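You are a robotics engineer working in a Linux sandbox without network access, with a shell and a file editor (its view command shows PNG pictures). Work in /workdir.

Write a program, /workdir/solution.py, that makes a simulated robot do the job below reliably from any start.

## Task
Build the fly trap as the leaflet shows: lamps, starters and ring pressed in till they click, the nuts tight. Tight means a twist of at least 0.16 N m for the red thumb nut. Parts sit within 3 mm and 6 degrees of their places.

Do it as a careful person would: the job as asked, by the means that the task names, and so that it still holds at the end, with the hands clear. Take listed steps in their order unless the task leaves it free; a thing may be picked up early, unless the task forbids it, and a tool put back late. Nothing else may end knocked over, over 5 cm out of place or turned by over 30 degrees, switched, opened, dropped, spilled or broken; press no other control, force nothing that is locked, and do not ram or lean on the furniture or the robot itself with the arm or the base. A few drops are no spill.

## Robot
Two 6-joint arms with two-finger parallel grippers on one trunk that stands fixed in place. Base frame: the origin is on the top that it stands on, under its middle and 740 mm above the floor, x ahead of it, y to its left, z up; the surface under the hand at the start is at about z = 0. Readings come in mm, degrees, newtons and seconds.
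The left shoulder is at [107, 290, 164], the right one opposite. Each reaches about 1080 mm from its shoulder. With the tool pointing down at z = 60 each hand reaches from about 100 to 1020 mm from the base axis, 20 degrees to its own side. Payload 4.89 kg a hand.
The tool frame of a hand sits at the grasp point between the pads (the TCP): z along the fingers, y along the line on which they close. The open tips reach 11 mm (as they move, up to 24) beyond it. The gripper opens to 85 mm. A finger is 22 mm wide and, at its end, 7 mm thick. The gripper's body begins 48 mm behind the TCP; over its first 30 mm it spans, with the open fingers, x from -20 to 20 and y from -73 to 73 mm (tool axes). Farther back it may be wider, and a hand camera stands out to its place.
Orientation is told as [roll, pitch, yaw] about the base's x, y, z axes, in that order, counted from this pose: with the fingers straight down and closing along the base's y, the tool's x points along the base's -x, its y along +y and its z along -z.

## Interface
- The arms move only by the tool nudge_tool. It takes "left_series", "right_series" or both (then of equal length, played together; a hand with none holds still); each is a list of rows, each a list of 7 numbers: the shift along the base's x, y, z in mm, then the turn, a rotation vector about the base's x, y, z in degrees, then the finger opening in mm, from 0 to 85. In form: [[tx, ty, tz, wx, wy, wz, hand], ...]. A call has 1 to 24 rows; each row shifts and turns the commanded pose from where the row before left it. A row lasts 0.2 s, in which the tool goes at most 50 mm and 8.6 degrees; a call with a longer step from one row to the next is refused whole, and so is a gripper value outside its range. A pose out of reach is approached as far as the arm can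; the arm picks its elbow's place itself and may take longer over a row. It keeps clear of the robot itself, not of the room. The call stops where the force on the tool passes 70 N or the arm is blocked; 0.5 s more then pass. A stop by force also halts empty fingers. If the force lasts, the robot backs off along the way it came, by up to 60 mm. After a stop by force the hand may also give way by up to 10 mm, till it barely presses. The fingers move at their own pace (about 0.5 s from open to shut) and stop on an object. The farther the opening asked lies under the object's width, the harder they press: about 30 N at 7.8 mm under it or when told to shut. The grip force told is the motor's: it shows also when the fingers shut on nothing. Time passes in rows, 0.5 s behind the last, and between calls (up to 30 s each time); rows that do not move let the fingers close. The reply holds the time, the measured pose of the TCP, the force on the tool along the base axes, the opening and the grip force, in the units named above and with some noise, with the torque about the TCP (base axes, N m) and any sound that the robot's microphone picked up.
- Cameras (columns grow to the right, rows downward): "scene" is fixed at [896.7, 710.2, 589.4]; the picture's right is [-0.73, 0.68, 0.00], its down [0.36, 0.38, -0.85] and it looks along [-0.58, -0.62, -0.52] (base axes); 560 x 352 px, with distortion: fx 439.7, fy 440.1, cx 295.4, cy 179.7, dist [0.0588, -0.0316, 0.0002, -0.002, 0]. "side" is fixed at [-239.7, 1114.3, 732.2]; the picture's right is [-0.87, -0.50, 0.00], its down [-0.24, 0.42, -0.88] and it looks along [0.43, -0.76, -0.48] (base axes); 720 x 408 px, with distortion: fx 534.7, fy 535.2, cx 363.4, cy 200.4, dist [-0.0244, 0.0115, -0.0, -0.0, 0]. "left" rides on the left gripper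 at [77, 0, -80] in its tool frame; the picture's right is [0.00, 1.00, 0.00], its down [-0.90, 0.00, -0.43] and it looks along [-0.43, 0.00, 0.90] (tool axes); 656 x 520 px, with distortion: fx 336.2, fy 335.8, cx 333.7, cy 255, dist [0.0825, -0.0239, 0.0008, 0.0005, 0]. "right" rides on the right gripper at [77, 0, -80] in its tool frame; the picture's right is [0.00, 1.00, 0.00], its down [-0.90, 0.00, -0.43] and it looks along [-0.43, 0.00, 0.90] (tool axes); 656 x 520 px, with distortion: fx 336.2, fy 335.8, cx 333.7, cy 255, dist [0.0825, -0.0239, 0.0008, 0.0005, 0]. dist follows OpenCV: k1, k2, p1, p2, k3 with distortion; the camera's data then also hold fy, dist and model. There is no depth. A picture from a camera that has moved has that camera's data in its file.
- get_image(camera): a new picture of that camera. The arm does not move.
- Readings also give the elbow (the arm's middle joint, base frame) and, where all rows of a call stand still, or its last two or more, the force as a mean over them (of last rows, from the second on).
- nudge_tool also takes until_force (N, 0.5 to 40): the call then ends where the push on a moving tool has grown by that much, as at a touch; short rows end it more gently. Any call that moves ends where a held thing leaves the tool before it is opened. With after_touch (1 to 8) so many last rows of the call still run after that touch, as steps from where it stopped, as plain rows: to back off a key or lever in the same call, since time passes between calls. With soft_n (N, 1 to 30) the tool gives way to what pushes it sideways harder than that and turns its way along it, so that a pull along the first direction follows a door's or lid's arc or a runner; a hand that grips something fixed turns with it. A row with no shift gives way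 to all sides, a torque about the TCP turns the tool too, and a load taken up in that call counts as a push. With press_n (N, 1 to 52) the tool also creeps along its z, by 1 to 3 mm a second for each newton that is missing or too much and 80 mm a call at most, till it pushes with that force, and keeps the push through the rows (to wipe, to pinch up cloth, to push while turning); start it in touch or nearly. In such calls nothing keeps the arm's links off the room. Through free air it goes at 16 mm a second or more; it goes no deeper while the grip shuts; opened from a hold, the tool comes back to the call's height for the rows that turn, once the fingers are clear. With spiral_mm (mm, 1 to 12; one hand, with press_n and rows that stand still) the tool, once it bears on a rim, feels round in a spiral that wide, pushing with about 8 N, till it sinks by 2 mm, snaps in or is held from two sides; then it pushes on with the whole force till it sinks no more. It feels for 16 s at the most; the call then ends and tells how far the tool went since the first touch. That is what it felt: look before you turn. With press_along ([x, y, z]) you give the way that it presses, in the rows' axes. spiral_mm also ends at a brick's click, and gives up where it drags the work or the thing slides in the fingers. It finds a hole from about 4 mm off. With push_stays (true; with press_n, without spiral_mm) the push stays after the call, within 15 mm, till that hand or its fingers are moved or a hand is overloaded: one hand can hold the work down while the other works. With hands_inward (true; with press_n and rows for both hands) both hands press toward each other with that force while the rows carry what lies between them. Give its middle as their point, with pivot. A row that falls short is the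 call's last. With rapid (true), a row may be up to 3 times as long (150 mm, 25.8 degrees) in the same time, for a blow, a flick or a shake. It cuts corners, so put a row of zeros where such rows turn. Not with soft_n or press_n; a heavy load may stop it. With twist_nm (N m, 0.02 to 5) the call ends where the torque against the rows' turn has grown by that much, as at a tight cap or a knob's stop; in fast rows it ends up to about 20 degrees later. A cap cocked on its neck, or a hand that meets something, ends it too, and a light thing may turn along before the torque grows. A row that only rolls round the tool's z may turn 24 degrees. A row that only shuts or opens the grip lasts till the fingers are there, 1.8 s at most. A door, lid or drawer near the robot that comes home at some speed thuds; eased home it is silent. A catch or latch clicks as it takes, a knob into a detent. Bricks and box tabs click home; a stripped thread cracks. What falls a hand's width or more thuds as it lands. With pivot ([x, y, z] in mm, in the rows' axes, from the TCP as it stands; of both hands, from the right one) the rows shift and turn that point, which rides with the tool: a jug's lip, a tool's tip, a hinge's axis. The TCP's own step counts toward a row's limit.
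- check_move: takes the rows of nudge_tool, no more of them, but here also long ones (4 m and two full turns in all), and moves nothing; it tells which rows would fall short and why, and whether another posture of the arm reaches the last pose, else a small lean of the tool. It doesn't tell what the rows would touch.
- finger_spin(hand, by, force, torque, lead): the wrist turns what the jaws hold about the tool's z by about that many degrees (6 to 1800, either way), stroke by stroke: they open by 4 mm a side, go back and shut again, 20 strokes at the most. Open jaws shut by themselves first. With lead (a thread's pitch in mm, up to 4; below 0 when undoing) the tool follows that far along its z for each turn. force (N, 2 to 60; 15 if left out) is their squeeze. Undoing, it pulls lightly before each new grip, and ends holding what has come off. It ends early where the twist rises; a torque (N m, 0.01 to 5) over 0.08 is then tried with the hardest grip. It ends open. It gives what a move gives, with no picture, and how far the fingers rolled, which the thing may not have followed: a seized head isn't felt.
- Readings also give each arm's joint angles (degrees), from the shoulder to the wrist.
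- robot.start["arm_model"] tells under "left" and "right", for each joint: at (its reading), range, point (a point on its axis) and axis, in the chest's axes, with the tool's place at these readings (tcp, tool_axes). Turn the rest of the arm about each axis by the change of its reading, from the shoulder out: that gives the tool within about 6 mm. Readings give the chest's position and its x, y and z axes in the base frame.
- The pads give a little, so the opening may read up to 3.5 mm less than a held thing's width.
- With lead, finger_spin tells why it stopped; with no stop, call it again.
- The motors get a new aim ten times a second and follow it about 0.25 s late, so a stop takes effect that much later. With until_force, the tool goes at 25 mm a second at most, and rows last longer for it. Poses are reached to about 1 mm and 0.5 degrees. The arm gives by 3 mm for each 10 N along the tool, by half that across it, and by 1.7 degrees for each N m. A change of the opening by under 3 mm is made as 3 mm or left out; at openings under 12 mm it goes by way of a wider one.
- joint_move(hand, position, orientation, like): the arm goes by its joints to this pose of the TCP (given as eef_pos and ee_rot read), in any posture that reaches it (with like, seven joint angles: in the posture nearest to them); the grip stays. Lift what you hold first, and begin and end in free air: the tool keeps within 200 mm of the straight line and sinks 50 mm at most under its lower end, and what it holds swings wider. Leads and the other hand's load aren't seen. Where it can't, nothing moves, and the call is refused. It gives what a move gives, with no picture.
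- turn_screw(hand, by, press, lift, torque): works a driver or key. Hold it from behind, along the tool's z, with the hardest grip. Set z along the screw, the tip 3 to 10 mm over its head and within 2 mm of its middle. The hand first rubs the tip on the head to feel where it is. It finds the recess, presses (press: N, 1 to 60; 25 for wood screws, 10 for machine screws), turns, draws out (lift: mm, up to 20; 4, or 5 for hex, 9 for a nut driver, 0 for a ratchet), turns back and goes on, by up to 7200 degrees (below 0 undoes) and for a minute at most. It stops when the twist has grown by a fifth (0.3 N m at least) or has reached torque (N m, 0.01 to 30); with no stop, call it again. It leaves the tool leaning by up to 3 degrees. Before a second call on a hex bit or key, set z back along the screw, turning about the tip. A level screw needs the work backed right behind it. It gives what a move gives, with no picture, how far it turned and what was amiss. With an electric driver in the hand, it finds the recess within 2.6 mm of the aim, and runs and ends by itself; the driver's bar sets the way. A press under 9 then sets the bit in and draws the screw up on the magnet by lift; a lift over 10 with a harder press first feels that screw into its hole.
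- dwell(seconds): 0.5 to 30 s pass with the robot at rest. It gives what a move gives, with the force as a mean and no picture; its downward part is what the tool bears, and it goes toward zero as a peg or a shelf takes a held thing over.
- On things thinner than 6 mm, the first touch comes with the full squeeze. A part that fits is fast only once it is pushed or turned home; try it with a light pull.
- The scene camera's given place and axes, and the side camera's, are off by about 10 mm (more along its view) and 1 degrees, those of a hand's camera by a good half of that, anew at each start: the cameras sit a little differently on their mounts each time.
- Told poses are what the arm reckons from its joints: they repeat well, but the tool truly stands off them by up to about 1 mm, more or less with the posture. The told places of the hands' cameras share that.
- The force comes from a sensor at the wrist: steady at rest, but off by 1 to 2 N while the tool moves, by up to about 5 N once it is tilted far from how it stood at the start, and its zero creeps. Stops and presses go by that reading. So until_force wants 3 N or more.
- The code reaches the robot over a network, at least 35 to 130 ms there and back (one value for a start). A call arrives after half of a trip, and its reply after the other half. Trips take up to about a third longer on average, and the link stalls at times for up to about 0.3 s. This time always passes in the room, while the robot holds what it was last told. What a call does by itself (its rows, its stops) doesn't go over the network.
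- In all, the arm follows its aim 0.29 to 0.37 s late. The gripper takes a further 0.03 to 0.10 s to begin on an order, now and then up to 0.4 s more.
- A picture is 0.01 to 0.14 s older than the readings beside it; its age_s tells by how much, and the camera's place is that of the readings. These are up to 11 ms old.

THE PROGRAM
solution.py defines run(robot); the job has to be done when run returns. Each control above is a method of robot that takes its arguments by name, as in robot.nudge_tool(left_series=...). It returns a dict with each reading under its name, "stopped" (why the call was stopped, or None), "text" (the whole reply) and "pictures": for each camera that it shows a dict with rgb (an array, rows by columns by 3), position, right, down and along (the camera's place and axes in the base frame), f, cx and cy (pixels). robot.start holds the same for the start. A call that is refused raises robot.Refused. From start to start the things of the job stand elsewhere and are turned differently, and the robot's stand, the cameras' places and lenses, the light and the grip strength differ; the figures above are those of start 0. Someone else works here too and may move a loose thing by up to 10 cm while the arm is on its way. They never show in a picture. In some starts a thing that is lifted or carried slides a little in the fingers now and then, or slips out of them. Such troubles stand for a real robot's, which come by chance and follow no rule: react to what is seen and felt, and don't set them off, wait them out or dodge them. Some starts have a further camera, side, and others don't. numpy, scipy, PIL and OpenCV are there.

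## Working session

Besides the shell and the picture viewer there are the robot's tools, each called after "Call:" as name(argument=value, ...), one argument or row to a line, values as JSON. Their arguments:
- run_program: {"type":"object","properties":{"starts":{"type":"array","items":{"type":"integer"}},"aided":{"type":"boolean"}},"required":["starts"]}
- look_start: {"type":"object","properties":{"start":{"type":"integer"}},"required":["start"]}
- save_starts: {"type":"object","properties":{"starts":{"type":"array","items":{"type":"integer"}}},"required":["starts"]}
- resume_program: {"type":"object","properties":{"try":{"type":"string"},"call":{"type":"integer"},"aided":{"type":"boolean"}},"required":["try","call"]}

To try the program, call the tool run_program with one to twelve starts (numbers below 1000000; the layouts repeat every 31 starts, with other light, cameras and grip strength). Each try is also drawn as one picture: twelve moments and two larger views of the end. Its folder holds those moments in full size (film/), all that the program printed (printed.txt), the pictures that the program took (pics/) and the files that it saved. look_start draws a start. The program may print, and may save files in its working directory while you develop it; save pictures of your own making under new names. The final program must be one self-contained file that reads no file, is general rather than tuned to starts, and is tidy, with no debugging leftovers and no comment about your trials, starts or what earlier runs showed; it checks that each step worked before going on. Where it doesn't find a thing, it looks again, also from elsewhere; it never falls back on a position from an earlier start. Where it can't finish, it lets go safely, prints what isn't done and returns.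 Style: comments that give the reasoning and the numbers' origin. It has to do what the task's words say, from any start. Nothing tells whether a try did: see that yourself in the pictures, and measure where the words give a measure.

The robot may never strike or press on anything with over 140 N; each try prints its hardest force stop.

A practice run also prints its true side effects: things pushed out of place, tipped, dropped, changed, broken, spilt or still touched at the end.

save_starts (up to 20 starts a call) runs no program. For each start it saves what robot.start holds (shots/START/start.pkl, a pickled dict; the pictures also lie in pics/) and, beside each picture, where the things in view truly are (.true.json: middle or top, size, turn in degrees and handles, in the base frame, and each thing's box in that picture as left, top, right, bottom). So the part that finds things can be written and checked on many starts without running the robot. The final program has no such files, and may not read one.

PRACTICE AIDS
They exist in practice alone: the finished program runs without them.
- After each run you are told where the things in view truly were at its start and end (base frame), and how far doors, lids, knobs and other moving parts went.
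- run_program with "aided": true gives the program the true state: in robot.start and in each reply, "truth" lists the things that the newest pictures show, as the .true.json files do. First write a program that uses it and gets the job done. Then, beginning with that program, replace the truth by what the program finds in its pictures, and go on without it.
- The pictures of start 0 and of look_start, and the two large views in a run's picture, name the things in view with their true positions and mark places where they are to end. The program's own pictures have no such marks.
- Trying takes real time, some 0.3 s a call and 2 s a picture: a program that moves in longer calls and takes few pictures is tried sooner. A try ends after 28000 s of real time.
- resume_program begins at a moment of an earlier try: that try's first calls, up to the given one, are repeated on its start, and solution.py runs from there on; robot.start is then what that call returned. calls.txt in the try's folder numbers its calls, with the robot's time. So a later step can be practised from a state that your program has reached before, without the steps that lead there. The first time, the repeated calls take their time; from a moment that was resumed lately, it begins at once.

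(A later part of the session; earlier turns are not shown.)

Call:
run_program(
  starts=[42,33,35,39,12,14,15,31,32,34,36,37],
  aided=true,
)

```text
start 42: the program ran to its end; ended at 2235 s after 1028 calls; force stops 0; side effects: none; picture: runs/030_start42/film.png
truly, at the start (base frame, mm): wide grille middle [496.0, 221.0, 59.0], turned -105.0 degrees; narrow grille middle [443.0, 299.0, 59.0], turned -105.0 degrees; wide grille middle [531.0, 212.0, 59.0], turned -105.0 degrees; narrow grille middle [410.0, 182.0, 59.0], turned -105.0 degrees; yellow trap card middle [461.0, 231.0, 59.0], turned -105.0 degrees; grooved post middle [329.0, 329.0, 72.0], turned -89.0 degrees; grooved post middle [330.0, 293.0, 72.0], turned -89.0 degrees; grooved post middle [330.0, 257.0, 72.0], turned -89.0 degrees; grooved post middle [331.0, 221.0, 72.0], turned -89.0 degrees; fly trap roof middle [434.0, -295.0, 12.0], turned -91.0 degrees; orange catch tray middle [416.0, -548.0, 10.0], turned 70.0 degrees; blue lamp middle [397.0, 411.0, 8.0], turned -82.0 degrees; lamp starter middle [58.0, 165.0, 11.0], turned -144.0 degrees; blue lamp middle [197.0, 12.0, 8.0], turned 175.0 degrees; lamp starter middle [156.0, 371.0, 11.0], turned 80.0 degrees; red thumb nut middle [190.0, -530.0, 8.0], turned -31.0 degrees
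truly, at the end (base frame, mm): wide grille middle [426.0, -49.0, 98.0], turned -90.0 degrees; narrow grille middle [373.0, 43.0, 98.0], turned 0.0 degrees; wide grille middle [321.0, -49.0, 98.0], turned -90.0 degrees; narrow grille middle [373.0, -142.0, 98.0], turned 180.0 degrees; yellow trap card middle [404.0, -49.0, 86.0], turned -90.0 degrees; grooved post middle [321.0, -142.0, 97.0], turned 180.0 degrees; grooved post middle [320.0, 44.0, 97.0], turned -92.0 degrees; grooved post middle [427.0, -142.0, 97.0], turned 180.0 degrees; grooved post middle [426.0, 44.0, 97.0], turned -180.0 degrees; fly trap roof middle [374.0, -49.0, 164.0], turned 90.0 degrees; orange catch tray middle [331.0, -50.0, 16.0], turned -90.0 degrees; blue lamp middle [365.0, -76.0, 86.0], turned -90.0 degrees; lamp starter middle [365.0, 17.0, 55.0], turned -179.0 degrees; blue lamp middle [365.0, -22.0, 86.0], turned 90.0 degrees; lamp starter middle [365.0, -115.0, 55.0], turned -167.0 degrees; red thumb nut middle [320.0, -142.0, 165.0], turned -6.0 degrees
starter: the starter had to be moved first
ring: the ring has turned in the fingers
ring: the ring has turned in the fingers
ring: there is no spot to set the ring down
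ring: there is no spot to set the ring down
ring: there is no spot to set the ring down
ring: there is no spot to set the ring down
ring: there is no spot to set the ring down
ring: there is no spot to set the ring down
ring: there is no spot to set the ring down
ring: there is no spot to set the ring down
ring: there is no spot to set the ring down
ring: there is no spot to set the ring down
Stopped: the ring did not go in within 12 tries. Not done: ring.

start 33: the program ran to its end; ended at 2065 s after 938 calls; force stops 0; side effects: none; picture: runs/030_start33/film.png
truly, at the start (base frame, mm): wide grille middle [467.0, 373.0, 59.0], turned -92.0 degrees; narrow grille middle [396.0, 436.0, 59.0], turned -92.0 degrees; wide grille middle [503.0, 372.0, 59.0], turned -92.0 degrees; narrow grille middle [393.0, 314.0, 59.0], turned -92.0 degrees; yellow trap card middle [431.0, 374.0, 59.0], turned -92.0 degrees; grooved post middle [332.0, 476.0, 72.0], turned -90.0 degrees; grooved post middle [332.0, 440.0, 72.0], turned -90.0 degrees; grooved post middle [332.0, 404.0, 72.0], turned -90.0 degrees; grooved post middle [332.0, 368.0, 72.0], turned -90.0 degrees; fly trap roof middle [425.0, -267.0, 12.0], turned -90.0 degrees; orange catch tray middle [177.0, -25.0, 10.0], turned -89.0 degrees; blue lamp middle [479.0, 551.0, 8.0], turned 115.0 degrees; lamp starter middle [307.0, 573.0, 11.0], turned -154.0 degrees; blue lamp middle [611.0, 130.0, 8.0], turned 24.0 degrees; lamp starter middle [237.0, 245.0, 11.0], turned -168.0 degrees; red thumb nut middle [422.0, -411.0, 8.0], turned 178.0 degrees
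truly, at the end (base frame, mm): wide grille middle [425.0, 100.0, 98.0], turned -91.0 degrees; narrow grille middle [372.0, 192.0, 98.0], turned 180.0 degrees; wide grille middle [319.0, 100.0, 98.0], turned -90.0 degrees; narrow grille middle [370.0, 7.0, 98.0], turned 0.0 degrees; yellow trap card middle [397.0, 100.0, 86.0], turned -90.0 degrees; grooved post middle [318.0, 8.0, 97.0], turned 178.0 degrees; grooved post middle [319.0, 193.0, 97.0], turned -180.0 degrees; grooved post middle [424.0, 7.0, 97.0], turned -180.0 degrees; grooved post middle [425.0, 193.0, 97.0], turned 1.0 degrees; fly trap roof middle [372.0, 100.0, 164.0], turned -91.0 degrees; orange catch tray middle [330.0, 101.0, 16.0], turned -90.0 degrees; blue lamp middle [363.0, 73.0, 86.0], turned -90.0 degrees; lamp starter middle [364.0, 166.0, 55.0], turned 178.0 degrees; blue lamp middle [364.0, 127.0, 86.0], turned -91.0 degrees; lamp starter middle [363.0, 34.0, 55.0], turned -2.0 degrees; red thumb nut middle [318.0, 7.0, 165.0], turned -94.0 degrees
ring: the ring had to be moved first
The fly trap is built.

start 35: the program ran to its end; ended at 2038 s after 908 calls; force stops 0; side effects: none; picture: runs/030_start35/film.png
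truly, at the start (base frame, mm): wide grille middle [538.0, 331.0, 59.0], turned -63.0 degrees; narrow grille middle [446.0, 354.0, 59.0], turned -63.0 degrees; wide grille middle [570.0, 348.0, 59.0], turned -63.0 degrees; narrow grille middle [501.0, 245.0, 59.0], turned -63.0 degrees; yellow trap card middle [506.0, 315.0, 59.0], turned -63.0 degrees; grooved post middle [353.0, 447.0, 72.0], turned -90.0 degrees; grooved post middle [353.0, 411.0, 72.0], turned -90.0 degrees; grooved post middle [353.0, 375.0, 72.0], turned -90.0 degrees; grooved post middle [353.0, 339.0, 72.0], turned -90.0 degrees; fly trap roof middle [452.0, -193.0, 12.0], turned -90.0 degrees; orange catch tray middle [172.0, 87.0, 10.0], turned 37.0 degrees; blue lamp middle [220.0, 278.0, 8.0], turned 171.0 degrees; lamp starter middle [544.0, 144.0, 11.0], turned -29.0 degrees; blue lamp middle [286.0, 244.0, 8.0], turned 5.0 degrees; lamp starter middle [97.0, 224.0, 11.0], turned -124.0 degrees; red thumb nut middle [282.0, -183.0, 8.0], turned 106.0 degrees
truly, at the end (base frame, mm): wide grille middle [424.0, 50.0, 98.0], turned -90.0 degrees; narrow grille middle [371.0, 143.0, 98.0], turned 0.0 degrees; wide grille middle [319.0, 51.0, 98.0], turned -90.0 degrees; narrow grille middle [371.0, -42.0, 98.0], turned 0.0 degrees; yellow trap card middle [400.0, 51.0, 86.0], turned -90.0 degrees; grooved post middle [319.0, -42.0, 97.0], turned 90.0 degrees; grooved post middle [319.0, 144.0, 97.0], turned 180.0 degrees; grooved post middle [424.0, -43.0, 97.0], turned 0.0 degrees; grooved post middle [425.0, 144.0, 97.0], turned 0.0 degrees; fly trap roof middle [372.0, 51.0, 164.0], turned -90.0 degrees; orange catch tray middle [328.0, 51.0, 16.0], turned -90.0 degrees; blue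 lamp middle [364.0, 78.0, 86.0], turned 90.0 degrees; lamp starter middle [364.0, -15.0, 55.0], turned -179.0 degrees; blue lamp middle [364.0, 24.0, 86.0], turned 90.0 degrees; lamp starter middle [364.0, 117.0, 55.0], turned -179.0 degrees; red thumb nut middle [319.0, -42.0, 165.0], turned 9.0 degrees
ring: the ring had to be moved first
ring: the ring has turned in the fingers
ring: there is no spot to set the ring down
ring: there is no spot to set the ring down
ring: there is no spot to set the ring down
ring: there is no spot to set the ring down
ring: there is no spot to set the ring down
ring: there is no spot to set the ring down
ring: there is no spot to set the ring down
ring: there is no spot to set the ring down
ring: there is no spot to set the ring down
ring: there is no spot to set the ring down
Stopped: the ring did not go in within 12 tries. Not done: ring.

start 39: the program ran to its end; ended at 741 s after 503 calls; force stops 0; side effects: none; picture: runs/030_start39/film.png
truly, at the start (base frame, mm): wide grille middle [544.0, 329.0, 59.0], turned -83.0 degrees; narrow grille middle [466.0, 381.0, 59.0], turned -83.0 degrees; wide grille middle [580.0, 333.0, 59.0], turned -83.0 degrees; narrow grille middle [480.0, 260.0, 59.0], turned -83.0 degrees; yellow trap card middle [509.0, 325.0, 59.0], turned -83.0 degrees; grooved post middle [346.0, 456.0, 72.0], turned -87.0 degrees; grooved post middle [348.0, 420.0, 72.0], turned -87.0 degrees; grooved post middle [349.0, 384.0, 72.0], turned -87.0 degrees; grooved post middle [351.0, 348.0, 72.0], turned -87.0 degrees; fly trap roof middle [399.0, -225.0, 12.0], turned -82.0 degrees; orange catch tray middle [160.0, -74.0, 10.0], turned -174.0 degrees; blue lamp middle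 [359.0, 184.0, 8.0], turned -98.0 degrees; lamp starter middle [124.0, 143.0, 11.0], turned 32.0 degrees; blue lamp middle [209.0, 65.0, 8.0], turned 149.0 degrees; lamp starter middle [280.0, 259.0, 11.0], turned -145.0 degrees; red thumb nut middle [247.0, -237.0, 8.0], turned 86.0 degrees
truly, at the end (base frame, mm): wide grille middle [544.0, 329.0, 59.0], turned -83.0 degrees; narrow grille middle [466.0, 381.0, 59.0], turned -83.0 degrees; wide grille middle [580.0, 333.0, 59.0], turned -83.0 degrees; narrow grille middle [480.0, 260.0, 59.0], turned -83.0 degrees; yellow trap card middle [400.0, 51.0, 86.0], turned -90.0 degrees; grooved post middle [346.0, 456.0, 72.0], turned -87.0 degrees; grooved post middle [348.0, 420.0, 72.0], turned -87.0 degrees; grooved post middle [349.0, 384.0, 72.0], turned -87.0 degrees; grooved post middle [351.0, 348.0, 72.0], turned -87.0 degrees; fly trap roof middle [399.0, -225.0, 12.0], turned -82.0 degrees; orange catch tray middle [331.0, 49.0, 16.0], turned -90.0 degrees; blue lamp middle [367.0, 23.0, 86.0], turned 90.0 degrees; lamp starter middle [367.0, 116.0, 55.0], turned -1.0 degrees; blue lamp middle [367.0, 77.0, 86.0], turned -90.0 degrees; lamp starter middle [367.0, -16.0, 55.0], turned -14.0 degrees; red thumb nut middle [247.0, -237.0, 8.0], turned 86.0 degrees
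tray: the fingers were stopped on their way to the lamp
tray: the lamp is not where it was
lamp: the lamp had to be moved first
lamp: the lamp had to be moved first
card: the card does not sit in its place
Stopped: the card is nowhere to be seen. Not done: card, post, post, post, post, wide grille, wide grille, narrow grille, narrow grille, roof, nut, nut, nut, nut, ring.

start 12: the program ran to its end; ended at 2141 s after 962 calls; force stops 0; side effects: none; picture: runs/030_start12/film.png
truly, at the start (base frame, mm): wide grille middle [477.0, 267.0, 59.0], turned -92.0 degrees; narrow grille middle [407.0, 330.0, 59.0], turned -92.0 degrees; wide grille middle [513.0, 266.0, 59.0], turned -92.0 degrees; narrow grille middle [404.0, 208.0, 59.0], turned -92.0 degrees; yellow trap card middle [441.0, 268.0, 59.0], turned -92.0 degrees; grooved post middle [335.0, 381.0, 72.0], turned -94.0 degrees; grooved post middle [333.0, 345.0, 72.0], turned -94.0 degrees; grooved post middle [330.0, 309.0, 72.0], turned -94.0 degrees; grooved post middle [327.0, 274.0, 72.0], turned -94.0 degrees; fly trap roof middle [395.0, -277.0, 12.0], turned -74.0 degrees; orange catch tray middle [173.0, -57.0, 10.0], turned -63.0 degrees; blue lamp middle [325.0, 475.0, 8.0], turned 145.0 degrees; lamp starter middle [167.0, 267.0, 11.0], turned -36.0 degrees; blue lamp middle [118.0, 191.0, 8.0], turned -83.0 degrees; lamp starter middle [493.0, 491.0, 11.0], turned 67.0 degrees; red thumb nut middle [247.0, -285.0, 8.0], turned 70.0 degrees
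truly, at the end (base frame, mm): wide grille middle [427.0, 2.0, 98.0], turned -90.0 degrees; narrow grille middle [373.0, 95.0, 98.0], turned 0.0 degrees; wide grille middle [321.0, 1.0, 98.0], turned -90.0 degrees; narrow grille middle [373.0, -91.0, 98.0], turned 180.0 degrees; yellow trap card middle [401.0, 1.0, 86.0], turned -90.0 degrees; grooved post middle [319.0, -91.0, 97.0], turned 88.0 degrees; grooved post middle [321.0, 95.0, 97.0], turned 0.0 degrees; grooved post middle [425.0, -91.0, 97.0], turned 179.0 degrees; grooved post middle [427.0, 95.0, 97.0], turned -179.0 degrees; fly trap roof middle [374.0, 2.0, 164.0], turned -90.0 degrees; orange catch tray middle [331.0, 1.0, 16.0], turned -90.0 degrees; blue lamp middle [365.0, 29.0, 86.0], turned -90.0 degrees; lamp starter middle [365.0, 68.0, 55.0], turned 178.0 degrees; blue lamp middle [365.0, -25.0, 86.0], turned 89.0 degrees; lamp starter middle [364.0, -64.0, 55.0], turned 178.0 degrees; red thumb nut middle [427.0, 95.0, 165.0], turned 103.0 degrees
nut: the nut does not go in
The fly trap is built.

start 14: the program ran to its end; ended at 2132 s after 951 calls; force stops 0; side effects: none; picture: runs/030_start14/film.png
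truly, at the start (base frame, mm): wide grille middle [537.0, 325.0, 59.0], turned -71.0 degrees; narrow grille middle [449.0, 359.0, 59.0], turned -71.0 degrees; wide grille middle [571.0, 337.0, 59.0], turned -71.0 degrees; narrow grille middle [489.0, 244.0, 59.0], turned -71.0 degrees; yellow trap card middle [503.0, 313.0, 59.0], turned -71.0 degrees; grooved post middle [362.0, 458.0, 72.0], turned -92.0 degrees; grooved post middle [360.0, 422.0, 72.0], turned -92.0 degrees; grooved post middle [359.0, 386.0, 72.0], turned -92.0 degrees; grooved post middle [357.0, 350.0, 72.0], turned -92.0 degrees; fly trap roof middle [465.0, -225.0, 12.0], turned -90.0 degrees; orange catch tray middle [257.0, -243.0, 10.0], turned 91.0 degrees; blue lamp middle [505.0, 45.0, 8.0], turned -150.0 degrees; lamp starter middle [608.0, 72.0, 11.0], turned -73.0 degrees; blue lamp middle [263.0, 277.0, 8.0], turned 166.0 degrees; lamp starter middle [177.0, 22.0, 11.0], turned 121.0 degrees; red thumb nut middle [146.0, -191.0, 8.0], turned -117.0 degrees
truly, at the end (base frame, mm): wide grille middle [427.0, 49.0, 98.0], turned -90.0 degrees; narrow grille middle [374.0, 143.0, 98.0], turned 0.0 degrees; wide grille middle [321.0, 50.0, 98.0], turned -90.0 degrees; narrow grille middle [375.0, -43.0, 98.0], turned 0.0 degrees; yellow trap card middle [402.0, 50.0, 86.0], turned -90.0 degrees; grooved post middle [321.0, -43.0, 97.0], turned 90.0 degrees; grooved post middle [321.0, 143.0, 97.0], turned 180.0 degrees; grooved post middle [427.0, -43.0, 97.0], turned 179.0 degrees; grooved post middle [426.0, 143.0, 97.0], turned 1.0 degrees; fly trap roof middle [374.0, 50.0, 164.0], turned -90.0 degrees; orange catch tray middle [332.0, 50.0, 16.0], turned -90.0 degrees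; blue lamp middle [366.0, 24.0, 86.0], turned 90.0 degrees; lamp starter middle [366.0, -15.0, 55.0], turned -178.0 degrees; blue lamp middle [365.0, 78.0, 86.0], turned 90.0 degrees; lamp starter middle [365.0, 117.0, 55.0], turned -20.0 degrees; red thumb nut middle [321.0, -43.0, 165.0], turned -121.0 degrees
The fly trap is built.

start 15: the program ran to its end; ended at 1072 s after 698 calls; force stops 0; side effects: none; picture: runs/030_start15/film.png
truly, at the start (base frame, mm): wide grille middle [556.0, 250.0, 59.0], turned -93.0 degrees; narrow grille middle [488.0, 315.0, 59.0], turned -93.0 degrees; wide grille middle [592.0, 248.0, 59.0], turned -93.0 degrees; narrow grille middle [481.0, 193.0, 59.0], turned -93.0 degrees; yellow trap card middle [520.0, 252.0, 59.0], turned -93.0 degrees; grooved post middle [354.0, 462.0, 72.0], turned -76.0 degrees; grooved post middle [363.0, 427.0, 72.0], turned -76.0 degrees; grooved post middle [372.0, 392.0, 72.0], turned -76.0 degrees; grooved post middle [381.0, 357.0, 72.0], turned -76.0 degrees; fly trap roof middle [451.0, -205.0, 12.0], turned -90.0 degrees; orange catch tray middle [202.0, 180.0, 10.0], turned 106.0 degrees; blue lamp middle [266.0, 561.0, 8.0], turned 126.0 degrees; lamp starter middle [252.0, 321.0, 11.0], turned 59.0 degrees; blue lamp middle [551.0, 59.0, 8.0], turned -129.0 degrees; lamp starter middle [248.0, 28.0, 11.0], turned 84.0 degrees; red thumb nut middle [138.0, -328.0, 8.0], turned 140.0 degrees
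truly, at the end (base frame, mm): wide grille middle [427.0, 48.0, 98.0], turned -90.0 degrees; narrow grille middle [488.0, 315.0, 59.0], turned -93.0 degrees; wide grille middle [542.0, 250.0, 24.0], turned -94.0 degrees; narrow grille middle [481.0, 193.0, 59.0], turned -93.0 degrees; yellow trap card middle [403.0, 50.0, 86.0], turned -90.0 degrees; grooved post middle [321.0, -43.0, 97.0], turned 90.0 degrees; grooved post middle [321.0, 142.0, 97.0], turned 0.0 degrees; grooved post middle [428.0, -44.0, 97.0], turned 0.0 degrees; grooved post middle [428.0, 142.0, 97.0], turned 0.0 degrees; fly trap roof middle [451.0, -205.0, 12.0], turned -90.0 degrees; orange catch tray middle [333.0, 50.0, 16.0], turned -90.0 degrees; blue lamp middle [367.0, 23.0, 86.0], turned -90.0 degrees; lamp starter middle [367.0, 116.0, 55.0], turned 1.0 degrees; blue lamp middle [367.0, 77.0, 86.0], turned -90.0 degrees; lamp starter middle [367.0, -16.0, 55.0], turned -15.0 degrees; red thumb nut middle [138.0, -328.0, 8.0], turned 140.0 degrees
wide grille: the wide grille slipped out of the fingers
wide grille: the wide grille is not where it was
wide grille: the wide grille is not where it was
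wide grille: the wide grille is not where it was
wide grille: the wide grille is not where it was
wide grille: the wide grille is not where it was
wide grille: the wide grille is not where it was
wide grille: the wide grille is not where it was
wide grille: the wide grille is not where it was
Stopped: the wide grille is nowhere to be seen. Not done: wide grille, narrow grille, narrow grille, roof, nut, nut, nut, nut, ring.

start 31: the program ran to its end; ended at 2015 s after 934 calls; force stops 0; side effects: none; picture: runs/030_start31/film.png
truly, at the start (base frame, mm): wide grille middle [483.0, 280.0, 59.0], turned -90.0 degrees; narrow grille middle [411.0, 341.0, 59.0], turned -90.0 degrees; wide grille middle [519.0, 280.0, 59.0], turned -90.0 degrees; narrow grille middle [411.0, 219.0, 59.0], turned -90.0 degrees; yellow trap card middle [447.0, 280.0, 59.0], turned -90.0 degrees; grooved post middle [347.0, 362.0, 72.0], turned -96.0 degrees; grooved post middle [343.0, 327.0, 72.0], turned -96.0 degrees; grooved post middle [340.0, 291.0, 72.0], turned -96.0 degrees; grooved post middle [336.0, 255.0, 72.0], turned -96.0 degrees; fly trap roof middle [438.0, -331.0, 12.0], turned -97.0 degrees; orange catch tray middle [183.0, -118.0, 10.0], turned -110.0 degrees; blue lamp middle [382.0, 473.0, 8.0], turned 118.0 degrees; lamp starter middle [241.0, 363.0, 11.0], turned -93.0 degrees; blue lamp middle [607.0, 285.0, 8.0], turned -172.0 degrees; lamp starter middle [535.0, 24.0, 11.0], turned 163.0 degrees; red thumb nut middle [229.0, -443.0, 8.0], turned -57.0 degrees
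truly, at the end (base frame, mm): wide grille middle [427.0, 0.0, 98.0], turned -91.0 degrees; narrow grille middle [375.0, 94.0, 98.0], turned -1.0 degrees; wide grille middle [321.0, 1.0, 98.0], turned -91.0 degrees; narrow grille middle [373.0, -91.0, 98.0], turned 179.0 degrees; yellow trap card middle [401.0, 2.0, 86.0], turned -90.0 degrees; grooved post middle [320.0, -91.0, 97.0], turned 90.0 degrees; grooved post middle [321.0, 96.0, 97.0], turned -91.0 degrees; grooved post middle [426.0, -92.0, 97.0], turned 179.0 degrees; grooved post middle [427.0, 94.0, 97.0], turned 180.0 degrees; fly trap roof middle [374.0, 2.0, 164.0], turned -91.0 degrees; orange catch tray middle [331.0, 3.0, 16.0], turned -90.0 degrees; blue lamp middle [365.0, 29.0, 86.0], turned -90.0 degrees; lamp starter middle [365.0, -64.0, 55.0], turned 0.0 degrees; blue lamp middle [365.0, -25.0, 86.0], turned -91.0 degrees; lamp starter middle [366.0, 68.0, 55.0], turned -178.0 degrees; red thumb nut middle [320.0, -91.0, 165.0], turned 134.0 degrees
The fly trap is built.

start 32: the program ran to its end; ended at 2072 s after 954 calls; force stops 0; side effects: none; picture: runs/030_start32/film.png
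truly, at the start (base frame, mm): wide grille middle [477.0, 237.0, 59.0], turned -90.0 degrees; narrow grille middle [405.0, 298.0, 59.0], turned -90.0 degrees; wide grille middle [513.0, 237.0, 59.0], turned -90.0 degrees; narrow grille middle [404.0, 176.0, 59.0], turned -90.0 degrees; yellow trap card middle [441.0, 237.0, 59.0], turned -90.0 degrees; grooved post middle [336.0, 314.0, 72.0], turned -92.0 degrees; grooved post middle [335.0, 278.0, 72.0], turned -92.0 degrees; grooved post middle [333.0, 242.0, 72.0], turned -92.0 degrees; grooved post middle [332.0, 206.0, 72.0], turned -92.0 degrees; fly trap roof middle [449.0, -337.0, 12.0], turned -94.0 degrees; orange catch tray middle [207.0, -54.0, 10.0], turned 8.0 degrees; blue lamp middle [232.0, 153.0, 8.0], turned 10.0 degrees; lamp starter middle [665.0, 101.0, 11.0], turned -82.0 degrees; blue lamp middle [521.0, 9.0, 8.0], turned -64.0 degrees; lamp starter middle [127.0, 305.0, 11.0], turned 23.0 degrees; red thumb nut middle [203.0, -248.0, 8.0], turned 140.0 degrees
truly, at the end (base frame, mm): wide grille middle [427.0, -49.0, 98.0], turned -90.0 degrees; narrow grille middle [375.0, 45.0, 98.0], turned 0.0 degrees; wide grille middle [322.0, -49.0, 98.0], turned -90.0 degrees; narrow grille middle [375.0, -141.0, 98.0], turned -180.0 degrees; yellow trap card middle [402.0, -49.0, 86.0], turned -90.0 degrees; grooved post middle [321.0, -141.0, 97.0], turned 180.0 degrees; grooved post middle [322.0, 45.0, 97.0], turned -90.0 degrees; grooved post middle [427.0, -141.0, 97.0], turned 180.0 degrees; grooved post middle [427.0, 45.0, 97.0], turned -180.0 degrees; fly trap roof middle [375.0, -48.0, 164.0], turned 90.0 degrees; orange catch tray middle [332.0, -49.0, 16.0], turned -90.0 degrees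; blue lamp middle [366.0, -21.0, 86.0], turned 90.0 degrees; lamp starter middle [366.0, 18.0, 55.0], turned 1.0 degrees; blue lamp middle [366.0, -75.0, 86.0], turned -90.0 degrees; red thumb nut middle [321.0, -141.0, 165.0], turned -83.0 degrees; red thumb nut middle [427.0, 45.0, 165.0], turned 90.0 degrees
starter: the starter had to be moved first
CRASH

start 34: the program ran to its end; ended at 2298 s after 1136 calls; force stops 0; side effects: none; picture: runs/030_start34/film.png
truly, at the start (base frame, mm): wide grille middle [492.0, 232.0, 59.0], turned -91.0 degrees; narrow grille middle [421.0, 295.0, 59.0], turned -91.0 degrees; wide grille middle [528.0, 232.0, 59.0], turned -91.0 degrees; narrow grille middle [419.0, 173.0, 59.0], turned -91.0 degrees; yellow trap card middle [456.0, 233.0, 59.0], turned -91.0 degrees; grooved post middle [358.0, 351.0, 72.0], turned -94.0 degrees; grooved post middle [355.0, 315.0, 72.0], turned -94.0 degrees; grooved post middle [353.0, 279.0, 72.0], turned -94.0 degrees; grooved post middle [351.0, 243.0, 72.0], turned -94.0 degrees; fly trap roof middle [465.0, -325.0, 12.0], turned -90.0 degrees; orange catch tray middle [124.0, -250.0, 10.0], turned -30.0 degrees; blue lamp middle [145.0, -57.0, 8.0], turned -87.0 degrees; lamp starter middle [515.0, 54.0, 11.0], turned 58.0 degrees; blue lamp middle [137.0, 261.0, 8.0], turned 119.0 degrees; lamp starter middle [251.0, 85.0, 11.0], turned -21.0 degrees; red thumb nut middle [223.0, -316.0, 8.0], turned 148.0 degrees
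truly, at the end (base frame, mm): wide grille middle [427.0, -47.0, 98.0], turned -90.0 degrees; narrow grille middle [373.0, 45.0, 98.0], turned 0.0 degrees; wide grille middle [321.0, -49.0, 98.0], turned -90.0 degrees; narrow grille middle [374.0, -140.0, 98.0], turned -180.0 degrees; yellow trap card middle [402.0, -48.0, 86.0], turned -90.0 degrees; grooved post middle [320.0, -141.0, 97.0], turned -90.0 degrees; grooved post middle [320.0, 45.0, 97.0], turned -90.0 degrees; grooved post middle [427.0, -140.0, 97.0], turned -180.0 degrees; grooved post middle [426.0, 45.0, 97.0], turned -179.0 degrees; fly trap roof middle [373.0, -47.0, 164.0], turned 90.0 degrees; orange catch tray middle [330.0, -48.0, 16.0], turned -90.0 degrees; blue lamp middle [365.0, -21.0, 86.0], turned 90.0 degrees; lamp starter middle [365.0, 18.0, 55.0], turned -2.0 degrees; blue lamp middle [366.0, -75.0, 86.0], turned 90.0 degrees; lamp starter middle [366.0, -114.0, 55.0], turned -180.0 degrees; red thumb nut middle [427.0, -140.0, 165.0], turned 44.0 degrees
tray: the tray had to be moved first
ring: the ring has turned in the fingers
ring: the ring does not go in
ring: the ring has turned in the fingers
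ring: the ring has turned in the fingers
ring: the right arm did not arrive (out of reach)
ring: the ring has turned in the fingers
ring: the ring is not where it was
ring: the ring had to be moved first
ring: the ring has turned in the fingers
ring: there is no spot to set the ring down
ring: there is no spot to set the ring down
ring: there is no spot to set the ring down
Stopped: the ring did not go in within 12 tries. Not done: ring.

start 36: the program ran to its end; ended at 2202 s after 1030 calls; force stops 0; side effects: none; picture: runs/030_start36/film.png
truly, at the start (base frame, mm): wide grille middle [511.0, 168.0, 59.0], turned -97.0 degrees; narrow grille middle [447.0, 237.0, 59.0], turned -97.0 degrees; wide grille middle [547.0, 164.0, 59.0], turned -97.0 degrees; narrow grille middle [433.0, 116.0, 59.0], turned -97.0 degrees; yellow trap card middle [476.0, 173.0, 59.0], turned -97.0 degrees; grooved post middle [370.0, 292.0, 72.0], turned -94.0 degrees; grooved post middle [368.0, 256.0, 72.0], turned -94.0 degrees; grooved post middle [365.0, 220.0, 72.0], turned -94.0 degrees; grooved post middle [362.0, 184.0, 72.0], turned -94.0 degrees; fly trap roof middle [465.0, -425.0, 12.0], turned -90.0 degrees; orange catch tray middle [122.0, -235.0, 10.0], turned -172.0 degrees; blue lamp middle [86.0, 161.0, 8.0], turned 105.0 degrees; lamp starter middle [236.0, -110.0, 11.0], turned 40.0 degrees; blue lamp middle [101.0, -90.0, 8.0], turned -66.0 degrees; lamp starter middle [258.0, 266.0, 11.0], turned -161.0 degrees; red thumb nut middle [285.0, -467.0, 8.0], turned -13.0 degrees
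truly, at the end (base frame, mm): wide grille middle [426.0, -150.0, 98.0], turned -90.0 degrees; narrow grille middle [375.0, -56.0, 98.0], turned 180.0 degrees; wide grille middle [321.0, -150.0, 98.0], turned -91.0 degrees; narrow grille middle [374.0, -243.0, 98.0], turned 180.0 degrees; yellow trap card middle [401.0, -150.0, 86.0], turned -91.0 degrees; grooved post middle [320.0, -242.0, 97.0], turned 179.0 degrees; grooved post middle [322.0, -56.0, 97.0], turned 178.0 degrees; grooved post middle [426.0, -243.0, 97.0], turned 179.0 degrees; grooved post middle [427.0, -57.0, 97.0], turned 179.0 degrees; fly trap roof middle [374.0, -150.0, 164.0], turned 89.0 degrees; orange catch tray middle [330.0, -149.0, 16.0], turned -91.0 degrees; blue lamp middle [365.0, -176.0, 86.0], turned 90.0 degrees; lamp starter middle [366.0, -83.0, 55.0], turned 150.0 degrees; blue lamp middle [366.0, -122.0, 86.0], turned -91.0 degrees; lamp starter middle [365.0, -215.0, 55.0], turned -2.0 degrees; red thumb nut middle [426.0, -243.0, 165.0], turned -50.0 degrees
survey: the right camera did not see the base often enough to be calibrated
tray: the tray has turned in the fingers
narrow grille: the narrow grille slipped out of the fingers
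ring: the ring had to be moved first
ring: the ring has turned in the fingers
ring: the ring has turned in the fingers
The fly trap is built.

start 37: the program ran to its end; ended at 2365 s after 1095 calls; force stops 0; side effects: none; picture: runs/030_start37/film.png
truly, at the start (base frame, mm): wide grille middle [553.0, 216.0, 59.0], turned -117.0 degrees; narrow grille middle [516.0, 303.0, 59.0], turned -117.0 degrees; wide grille middle [585.0, 200.0, 59.0], turned -117.0 degrees; narrow grille middle [461.0, 194.0, 59.0], turned -117.0 degrees; yellow trap card middle [521.0, 232.0, 59.0], turned -117.0 degrees; grooved post middle [318.0, 322.0, 72.0], turned -81.0 degrees; grooved post middle [324.0, 286.0, 72.0], turned -81.0 degrees; grooved post middle [329.0, 251.0, 72.0], turned -81.0 degrees; grooved post middle [335.0, 215.0, 72.0], turned -81.0 degrees; fly trap roof middle [454.0, -349.0, 12.0], turned -91.0 degrees; orange catch tray middle [285.0, -304.0, 10.0], turned -160.0 degrees; blue lamp middle [204.0, 24.0, 8.0], turned 86.0 degrees; lamp starter middle [155.0, 270.0, 11.0], turned 117.0 degrees; blue lamp middle [407.0, 472.0, 8.0], turned -89.0 degrees; lamp starter middle [204.0, -176.0, 11.0], turned -136.0 degrees; red thumb nut middle [201.0, -487.0, 8.0], turned 133.0 degrees
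truly, at the end (base frame, mm): wide grille middle [427.0, -56.0, 98.0], turned -93.0 degrees; narrow grille middle [378.0, 40.0, 98.0], turned -3.0 degrees; wide grille middle [322.0, -51.0, 98.0], turned -93.0 degrees; narrow grille middle [370.0, -146.0, 98.0], turned -3.0 degrees; yellow trap card middle [402.0, -53.0, 86.0], turned 87.0 degrees; grooved post middle [317.0, -143.0, 97.0], turned 177.0 degrees; grooved post middle [326.0, 43.0, 97.0], turned -93.0 degrees; grooved post middle [423.0, -148.0, 97.0], turned 177.0 degrees; grooved post middle [431.0, 38.0, 97.0], turned 178.0 degrees; fly trap roof middle [373.0, -53.0, 164.0], turned 87.0 degrees; orange catch tray middle [332.0, -51.0, 16.0], turned -93.0 degrees; blue lamp middle [367.0, -25.0, 86.0], turned 87.0 degrees; lamp starter middle [362.0, -118.0, 55.0], turned 157.0 degrees; blue lamp middle [364.0, -79.0, 86.0], turned -93.0 degrees; lamp starter middle [369.0, 14.0, 55.0], turned 148.0 degrees; red thumb nut middle [325.0, 43.0, 165.0], turned -138.0 degrees
starter: the starter is not where it was
post: the post does not go in
narrow grille: the narrow grille slipped out of the fingers
nut: the nut slipped out of the fingers
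nut: the nut had to be moved first
nut: the nut had to be moved first
nut: the nut had to be moved first
nut: the nut is not where it was
The fly trap is built.
```

```bash
cd /workdir; tail -12 runs/030_start32/log.txt | cut -c1-200; for s in 42 35; do echo == $s; awk '/SEAT 19/{f=1} f' runs/030_start$s/log.txt | grep -v "STATE\|no spot\|set_down" | head -90 | cut -c1-190 | awk '!/twist/ || NR<14'; done
```

```text
  File "solution.py", line 2560, in logged
    try: return step(*b)
                ~~~~^^^^
  File "solution.py", line 2324, in build_in
    arm = take(shop, seat)
  File "solution.py", line 2290, in take
    move_aside(shop, parts[0], LANE.at(shop.base.pose), can_be_taken)
                     ~~~~~^^^
IndexError: list index out of range

[954 2072s c98] PRINT CRASH
[954 2072s c98] END real 5068
== 42
[880 2000s c91] SEAT 19 ring build_in real 4881
[890 2020s c94]    twist -1.9 0.1 24.0
[891 2021s c94]    twist -3.8 0.11 23.6
[892 2022s c94]    twist -5.8 0.01 23.6
[893 2023s c94]    twist -7.8 0.0 23.6
[894 2025s c94]    twist -9.6 0.15 23.2
[895 2026s c94]    twist -11.7 0.16 23.2
[896 2027s c94]    twist -13.4 0.16 23.2
[897 2029s c94]    twist -15.6 0.23 23.2
[905 2040s c94]    twist -1.5 0.23 23.6
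[906 2041s c94]    twist -3.9 0.16 24.0
[907 2042s c94]    twist -5.7 0.1 24.0
[908 2043s c94]    twist -8.0 0.23 24.0
[952 2106s c95]     fit_resting < look_again [952] [0.77] 100 [-0.    0.4   0.03 -0.01 -0.01 -0.01] 34
[956 2112s c95]   picked right 10.0 cost 0.0 F [ 0.5 -1.7  0.8]
[965 2124s c96]     fit_held < measure_grip [963, 965] [0.67 0.39] 145 [-0.19  0.02 -1.35  0.   -0.53 -0.  ] 16
[965 2124s c97] build_in:2326 / wrapper:2518 / hand_over:1755 / measure_grip:1738
[965 2124s c97] PRINT ring: the ring has turned in the fingers
[974 2144s c97]   set down right [197.8 179.9  79.1]
[978 2151s c97]     fit_resting < look_again [978] [0.89] 105 [-0.19  0.55 -0.1   0.   -0.   -0.57] 46
[982 2158s c97]   picked right 10.0 cost 0.0 F [ 0.9 -0.8  0.5]
[992 2175s c98]     fit_held < measure_grip [990, 992] [0.94 0.7 ] 286 [ 0.05 -0.18  0.41  0.01  0.88 -0.06] 124
[992 2175s c99]     fit_resting < hand_over [992] [0.75] 112 [-1.02  0.41  0.44 -0.1   0.46  0.27] 41
[997 2184s c99]   handed to left 6.8
[1005 2200s c99]   hover left watched True [ -0.69   0.6  210.79   0.16   0.45   0.01]
[1009 2203s c99]     fit_trap < place_trap [1007] [0.   0.97 0.   0.   0.   0.  ] 265 [ 0.37  0.12 -0.42  0.07  0.01 -0.08] 128
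[1009 2203s c99]     fit_trap < sight [1009] [0.96 0.99 0.35 0.85 0.   0.  ] 347 [ 0.1   0.33 -0.27  0.01 -0.34  0.17] 166
[1009 2203s c99]     fit_held < measure_grip [1007, 1009] [0.82 1.  ] 22 [-1.39  0.07  0.81 -0.   -0.25 -0.  ] 12
[1014 2207s c100]     fit_trap < place_trap [1012] [0.   0.98 0.   0.   0.   0.  ] 242 [ 0.47  0.89  0.   -0.02 -0.02  0.01] 116
[1014 2207s c100]     fit_trap < sight [1014] [0.97 0.98 0.44 0.88 0.   0.  ] 330 [-0.32 -0.57 -0.23  0.02 -0.34  0.17] 155
[1014 2207s c100]     fit_held < measure_grip [1012, 1014] [0.27 0.25] 38 [ 3.68  0.    2.17 -0.    0.85 -0.  ] -3
[1014 2207s c100] build_in:2327 / put_in:2045 / line_up:1839 / measure_grip:1738
[1014 2207s c100] PRINT ring: the ring has turned in the fingers
[1015 2209s c103] PRINT Stopped: the ring did not go in within 12 tries. Not done: ring.
[1024 2230s c103]   set down left [534.6  -8.5  95.7]
[1028 2235s c103] END real 5484
== 35
[793 1851s c86] SEAT 19 ring build_in real 4527
[799 1860s c86]    twist -1.8 0.09 24.2
[800 1862s c86]    twist -3.6 0.11 24.2
[801 1863s c86]    twist -5.6 0.2 24.2
[802 1864s c86]    twist -7.5 0.11 24.2
[803 1866s c86]    twist -9.6 0.13 24.2
[804 1867s c86]    twist -11.6 0.18 24.2
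[805 1868s c86]    twist -13.7 0.1 23.8
[806 1870s c86]    twist -15.6 -0.01 23.8
[815 1882s c86]    twist -1.7 0.23 23.0
[816 1883s c86]    twist -3.4 0.23 23.8
[817 1885s c86]    twist -5.5 0.29 23.8
[825 1895s c86]    twist -1.4 0.02 23.0
[847 1931s c89]     fit_resting < look_again [847] [0.91] 109 [-0.46 -0.37  0.01  0.   -0.   -0.01] 53
[851 1937s c89]   picked right 33.9 cost 0.0 F [-0.2 -0.4 -0.7]
[857 1950s c90]   set down right [261.8 313.7  74.7]
[857 1950s c90] build_in:2324 / take:2291
[857 1950s c90] PRINT ring: the ring had to be moved first
[862 1953s c90]     fit_resting < look_again [862] [0.93] 111 [ 0.31 -0.55  0.06 -0.   -0.    0.21] 56
[866 1960s c90]   picked right 9.8 cost 1.0 F [-1.4 -0.2 -1.3]
[876 1977s c90]     fit_held < measure_grip [874, 876] [0.6  0.44] 248 [ 0.26 -0.04 -0.18 -0.    1.73  0.  ] 56
[876 1977s c91]     fit_resting < hand_over [876] [0.41] 71 [ 0.11  0.06 -0.04  0.18 -0.12 -0.13] 6
[881 1986s c91]   handed to left 6.6
[887 2002s c91]   hover left watched True [  0.24  -0.36 210.81   0.26   0.09  -0.17]
[891 2004s c91]     fit_trap < place_trap [889] [0.   0.98 0.   0.   0.   0.  ] 215 [-0.45  0.35  0.38  0.05 -0.01 -0.04] 115
[891 2004s c92]     fit_trap < sight [891] [0.96 0.96 0.77 0.41 0.   0.  ] 343 [ 0.74 -0.17  0.    0.02 -0.32  0.18] 156
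[891 2004s c92]     fit_held < measure_grip [889, 891] [0.8 1. ] 17 [-0.02  0.02  0.04 -0.    0.02 -0.  ] 10
[896 2009s c92]     fit_trap < place_trap [894] [0.   0.95 0.   0.   0.   0.  ] 206 [ 0.06  0.64 -0.05 -0.    0.02  0.01] 104
[896 2009s c92]     fit_trap < sight [896] [0.96 0.96 0.81 0.37 0.   0.  ] 326 [ 0.6  -0.82 -0.07  0.01 -0.37  0.17] 145
[896 2009s c92]     fit_held < measure_grip [894, 896] [0.2 1. ] 9 [ 0.43 -0.01 -0.14  0.    0.1   0.  ] 2
[896 2009s c93] build_in:2327 / put_in:2045 / line_up:1839 / measure_grip:1738
[896 2009s c93] PRINT ring: the ring has turned in the fingers
[897 2011s c97] PRINT Stopped: the ring did not go in within 12 tries. Not done: ring.
[904 2030s c97]   set down left [211.3 -30.6  94.8]
[908 2038s c97] END real 5082
```

```bash
cd /workdir && grep -h "finger_spin" runs/030_start{42,35,14}/log.txt | sed "s/'the twist at the wrist rose to the torque asked for'/TW/; s/np.float64//g" | cut -c1-200 | head -40; for s in 42 35 14 12 31 33; do grep twist runs/030_start$s/log.txt | grep -v finger_spin | awk '{printf "%s:%s ", $5,$6} END{print ""}'; done
```

```text
[750 1239s c80]   > left finger_spin ['fingers rolled: 1050.0', 'strokes: 7', 1050.0, (-0.03), (191.3)]
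[751 1298s c80]   > left finger_spin ['fingers rolled: 900.0', 'strokes: 6', 900.0, (-0.02), (188.8)]
[752 1331s c80]   > left finger_spin ['fingers rolled: 226.0', 'strokes: 4', 'stopped: the twist at the wrist rose to the torque asked for', 226.0, (-0.02), (188.5)]
[753 1342s c80]   > left finger_spin ['fingers rolled: 0.0', 'strokes: 2', 'stopped: the twist at the wrist rose to the torque asked for', 0.0, (-0.03), (188.6)]
[786 1451s c83]   > left finger_spin ['fingers rolled: 1040.0', 'strokes: 7', 1040.0, (-0.03), (189.1)]
[787 1510s c83]   > left finger_spin ['fingers rolled: 900.0', 'strokes: 6', 900.0, (-0.03), (186.8)]
[788 1543s c83]   > left finger_spin ['fingers rolled: 226.0', 'strokes: 4', 'stopped: the twist at the wrist rose to the torque asked for', 226.0, (-0.01), (186.9)]
[789 1555s c83]   > left finger_spin ['fingers rolled: 0.0', 'strokes: 2', 'stopped: the twist at the wrist rose to the torque asked for', 0.0, (-0.02), (187.0)]
[828 1671s c87]   > left finger_spin ['fingers rolled: 1060.0', 'strokes: 7', 1060.0, (-0.02), (193.2)]
[829 1731s c87]   > left finger_spin ['fingers rolled: 900.0', 'strokes: 6', 900.0, (-0.02), (190.8)]
[830 1764s c87]   > left finger_spin ['fingers rolled: 278.0', 'strokes: 4', 'stopped: the twist at the wrist rose to the torque asked for', 278.0, (-0.02), (189.9)]
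[831 1776s c87]   > left finger_spin ['fingers rolled: 0.0', 'strokes: 2', 'stopped: the twist at the wrist rose to the torque asked for', 0.0, (-0.02), (190.0)]
[871 1891s c91]   > right finger_spin ['fingers rolled: 1060.0', 'strokes: 7', 1060.0, (0.01), (192.3)]
[872 1951s c91]   > right finger_spin ['fingers rolled: 900.0', 'strokes: 6', 900.0, (0.01), (189.3)]
[873 1983s c91]   > right finger_spin ['fingers rolled: 201.0', 'strokes: 4', 'stopped: the twist at the wrist rose to the torque asked for', 201.0, (0.0), (188.6)]
[874 1994s c91]   > right finger_spin ['fingers rolled: 0.0', 'strokes: 2', 'stopped: the twist at the wrist rose to the torque asked for', 0.0, (-0.01), (188.6)]
[680 1112s c75]   > left finger_spin ['fingers rolled: 1040.0', 'strokes: 7', 1040.0, (0.03), (191.6)]
[681 1172s c76]   > left finger_spin ['fingers rolled: 900.0', 'strokes: 6', 900.0, (0.04), (187.9)]
[682 1206s c76]   > left finger_spin ['fingers rolled: 225.0', 'strokes: 4', 'stopped: the twist at the wrist rose to the torque asked for', 225.0, (0.02), (187.3)]
[683 1217s c76]   > left finger_spin ['fingers rolled: 0.0', 'strokes: 2', 'stopped: the twist at the wrist rose to the torque asked for', 0.0, (0.02), (187.4)]
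[716 1322s c80]   > left finger_spin ['fingers rolled: 1060.0', 'strokes: 7', 1060.0, (0.03), (190.4)]
[717 1382s c80]   > left finger_spin ['fingers rolled: 900.0', 'strokes: 6', 900.0, (0.03), (187.3)]
[718 1416s c80]   > left finger_spin ['fingers rolled: 200.0', 'strokes: 4', 'stopped: the twist at the wrist rose to the torque asked for', 200.0, (0.03), (186.3)]
[719 1427s c80]   > left finger_spin ['fingers rolled: 0.0', 'strokes: 2', 'stopped: the twist at the wrist rose to the torque asked for', 0.0, (0.03), (186.3)]
[749 1529s c82]   > left finger_spin ['fingers rolled: 1050.0', 'strokes: 7', 1050.0, (0.03), (190.7)]
[750 1590s c82]   > left finger_spin ['fingers rolled: 900.0', 'strokes: 6', 900.0, (0.03), (188.2)]
[751 1623s c82]   > left finger_spin ['fingers rolled: 225.0', 'strokes: 4', 'stopped: the twist at the wrist rose to the torque asked for', 225.0, (0.02), (187.4)]
[752 1635s c82]   > left finger_spin ['fingers rolled: 0.0', 'strokes: 2', 'stopped: the twist at the wrist rose to the torque asked for', 0.0, (0.02), (187.5)]
[784 1738s c85]   > left finger_spin ['fingers rolled: 1040.0', 'strokes: 7', 1040.0, (0.01), (189.5)]
[785 1800s c85]   > left finger_spin ['fingers rolled: 900.0', 'strokes: 6', 900.0, (0.01), (185.7)]
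[786 1834s c85]   > left finger_spin ['fingers rolled: 226.0', 'strokes: 4', 'stopped: the twist at the wrist rose to the torque asked for', 226.0, (-0.01), (184.6)]
[787 1846s c85]   > left finger_spin ['fingers rolled: 0.0', 'strokes: 2', 'stopped: the twist at the wrist rose to the torque asked for', 0.0, (0.0), (184.7)]
[708 1175s c80]   > left finger_spin ['fingers rolled: 1040.0', 'strokes: 7', 1040.0, (0.0), (189.6)]
[709 1236s c80]   > left finger_spin ['fingers rolled: 900.0', 'strokes: 6', 900.0, (-0.02), (186.9)]
[710 1271s c80]   > left finger_spin ['fingers rolled: 250.0', 'strokes: 4', 'stopped: the twist at the wrist rose to the torque asked for', 250.0, (-0.01), (186.1)]
[711 1283s c81]   > left finger_spin ['fingers rolled: 0.0', 'strokes: 2', 'stopped: the twist at the wrist rose to the torque asked for', 0.0, (-0.01), (186.1)]
[743 1388s c83]   > left finger_spin ['fingers rolled: 1060.0', 'strokes: 7', 1060.0, (0.0), (190.0)]
[744 1451s c83]   > left finger_spin ['fingers rolled: 900.0', 'strokes: 6', 900.0, (0.0), (187.4)]
[745 1485s c83]   > left finger_spin ['fingers rolled: 224.0', 'strokes: 4', 'stopped: the twist at the wrist rose to the torque asked for', 224.0, (-0.01), (187.1)]
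[746 1496s c83]   > left finger_spin ['fingers rolled: 0.0', 'strokes: 2', 'stopped: the twist at the wrist rose to the torque asked for', 0.0, (0.01), (187.3)]
-1.9:0.1 -3.8:0.11 -5.8:0.01 -7.8:0.0 -9.6:0.15 -11.7:0.16 -13.4:0.16 -15.6:0.23 -1.5:0.23 -3.9:0.16 -5.7:0.1 -8.0:0.23 -9.7:0.12 -12.1:0.19 -14.0:0.14 -16.0:0.07 -1.8:0.09 -3.9:0.1 -6.0:0.02 -7.9:0.1 -9.7:0.11 -11.7:0.13 -13.6:0.21 -15.8:0.29 -1.9:0.14 -4.1:0.03 -6.2:0.11 -8.3:0.02 -10.2:0.05 -12.0:0.17 -13.8:0.21 -15.8:0.18 
-1.8:0.09 -3.6:0.11 -5.6:0.2 -7.5:0.11 -9.6:0.13 -11.6:0.18 -13.7:0.1 -15.6:-0.01 -1.7:0.23 -3.4:0.23 -5.5:0.29 -1.4:0.02 -3.3:0.17 -5.2:0.17 -7.5:0.3 -1.6:0.22 -3.5:0.26 
-1.6:0.25 -1.6:0.08 -3.4:0.2 -5.4:0.23 -7.6:0.23 -9.2:0.27 -1.7:0.19 -3.9:0.15 -5.9:0.17 -7.7:0.11 -10.0:0.09 -11.9:0.16 -13.9:0.04 -16.2:0.0 -1.9:0.09 -3.8:0.12 -5.8:0.18 -7.5:0.23 -9.5:0.3 
-1.2:0.26 -1.2:0.32 -1.5:0.15 -3.7:0.33 -1.9:0.11 -3.9:0.05 -5.9:0.16 -7.7:0.13 -9.6:0.23 -11.4:0.23 -13.4:0.32 
-1.6:0.09 -3.6:0.03 -5.6:0.16 -7.6:0.16 -9.2:0.2 -11.6:0.24 -13.5:0.22 -15.5:0.24 -1.7:0.12 -3.6:0.11 -5.9:0.09 -8.0:0.1 -10.0:0.0 -12.1:0.02 -13.8:0.04 -15.8:0.12 -1.6:0.15 -3.3:0.24 -5.6:0.12 -7.5:0.18 -9.6:0.11 -11.6:0.08 -13.7:0.03 -15.7:0.08 -1.8:0.07 -3.7:0.05 -5.9:0.1 -7.9:0.08 -10.0:-0.03 -11.9:0.1 -13.8:0.14 -15.7:0.18 
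-1.6:0.24 -3.8:0.26 -1.7:0.2 -3.6:0.14 -5.8:0.19 -7.6:0.17 -9.8:0.12 -11.5:0.26 -1.5:0.22 -3.5:0.27 -1.6:0.16 -3.9:0.19 -5.7:0.15 -8.0:0.15 -9.9:0.03 -11.9:0.01 -14.0:0.07 -16.0:0.02 
```

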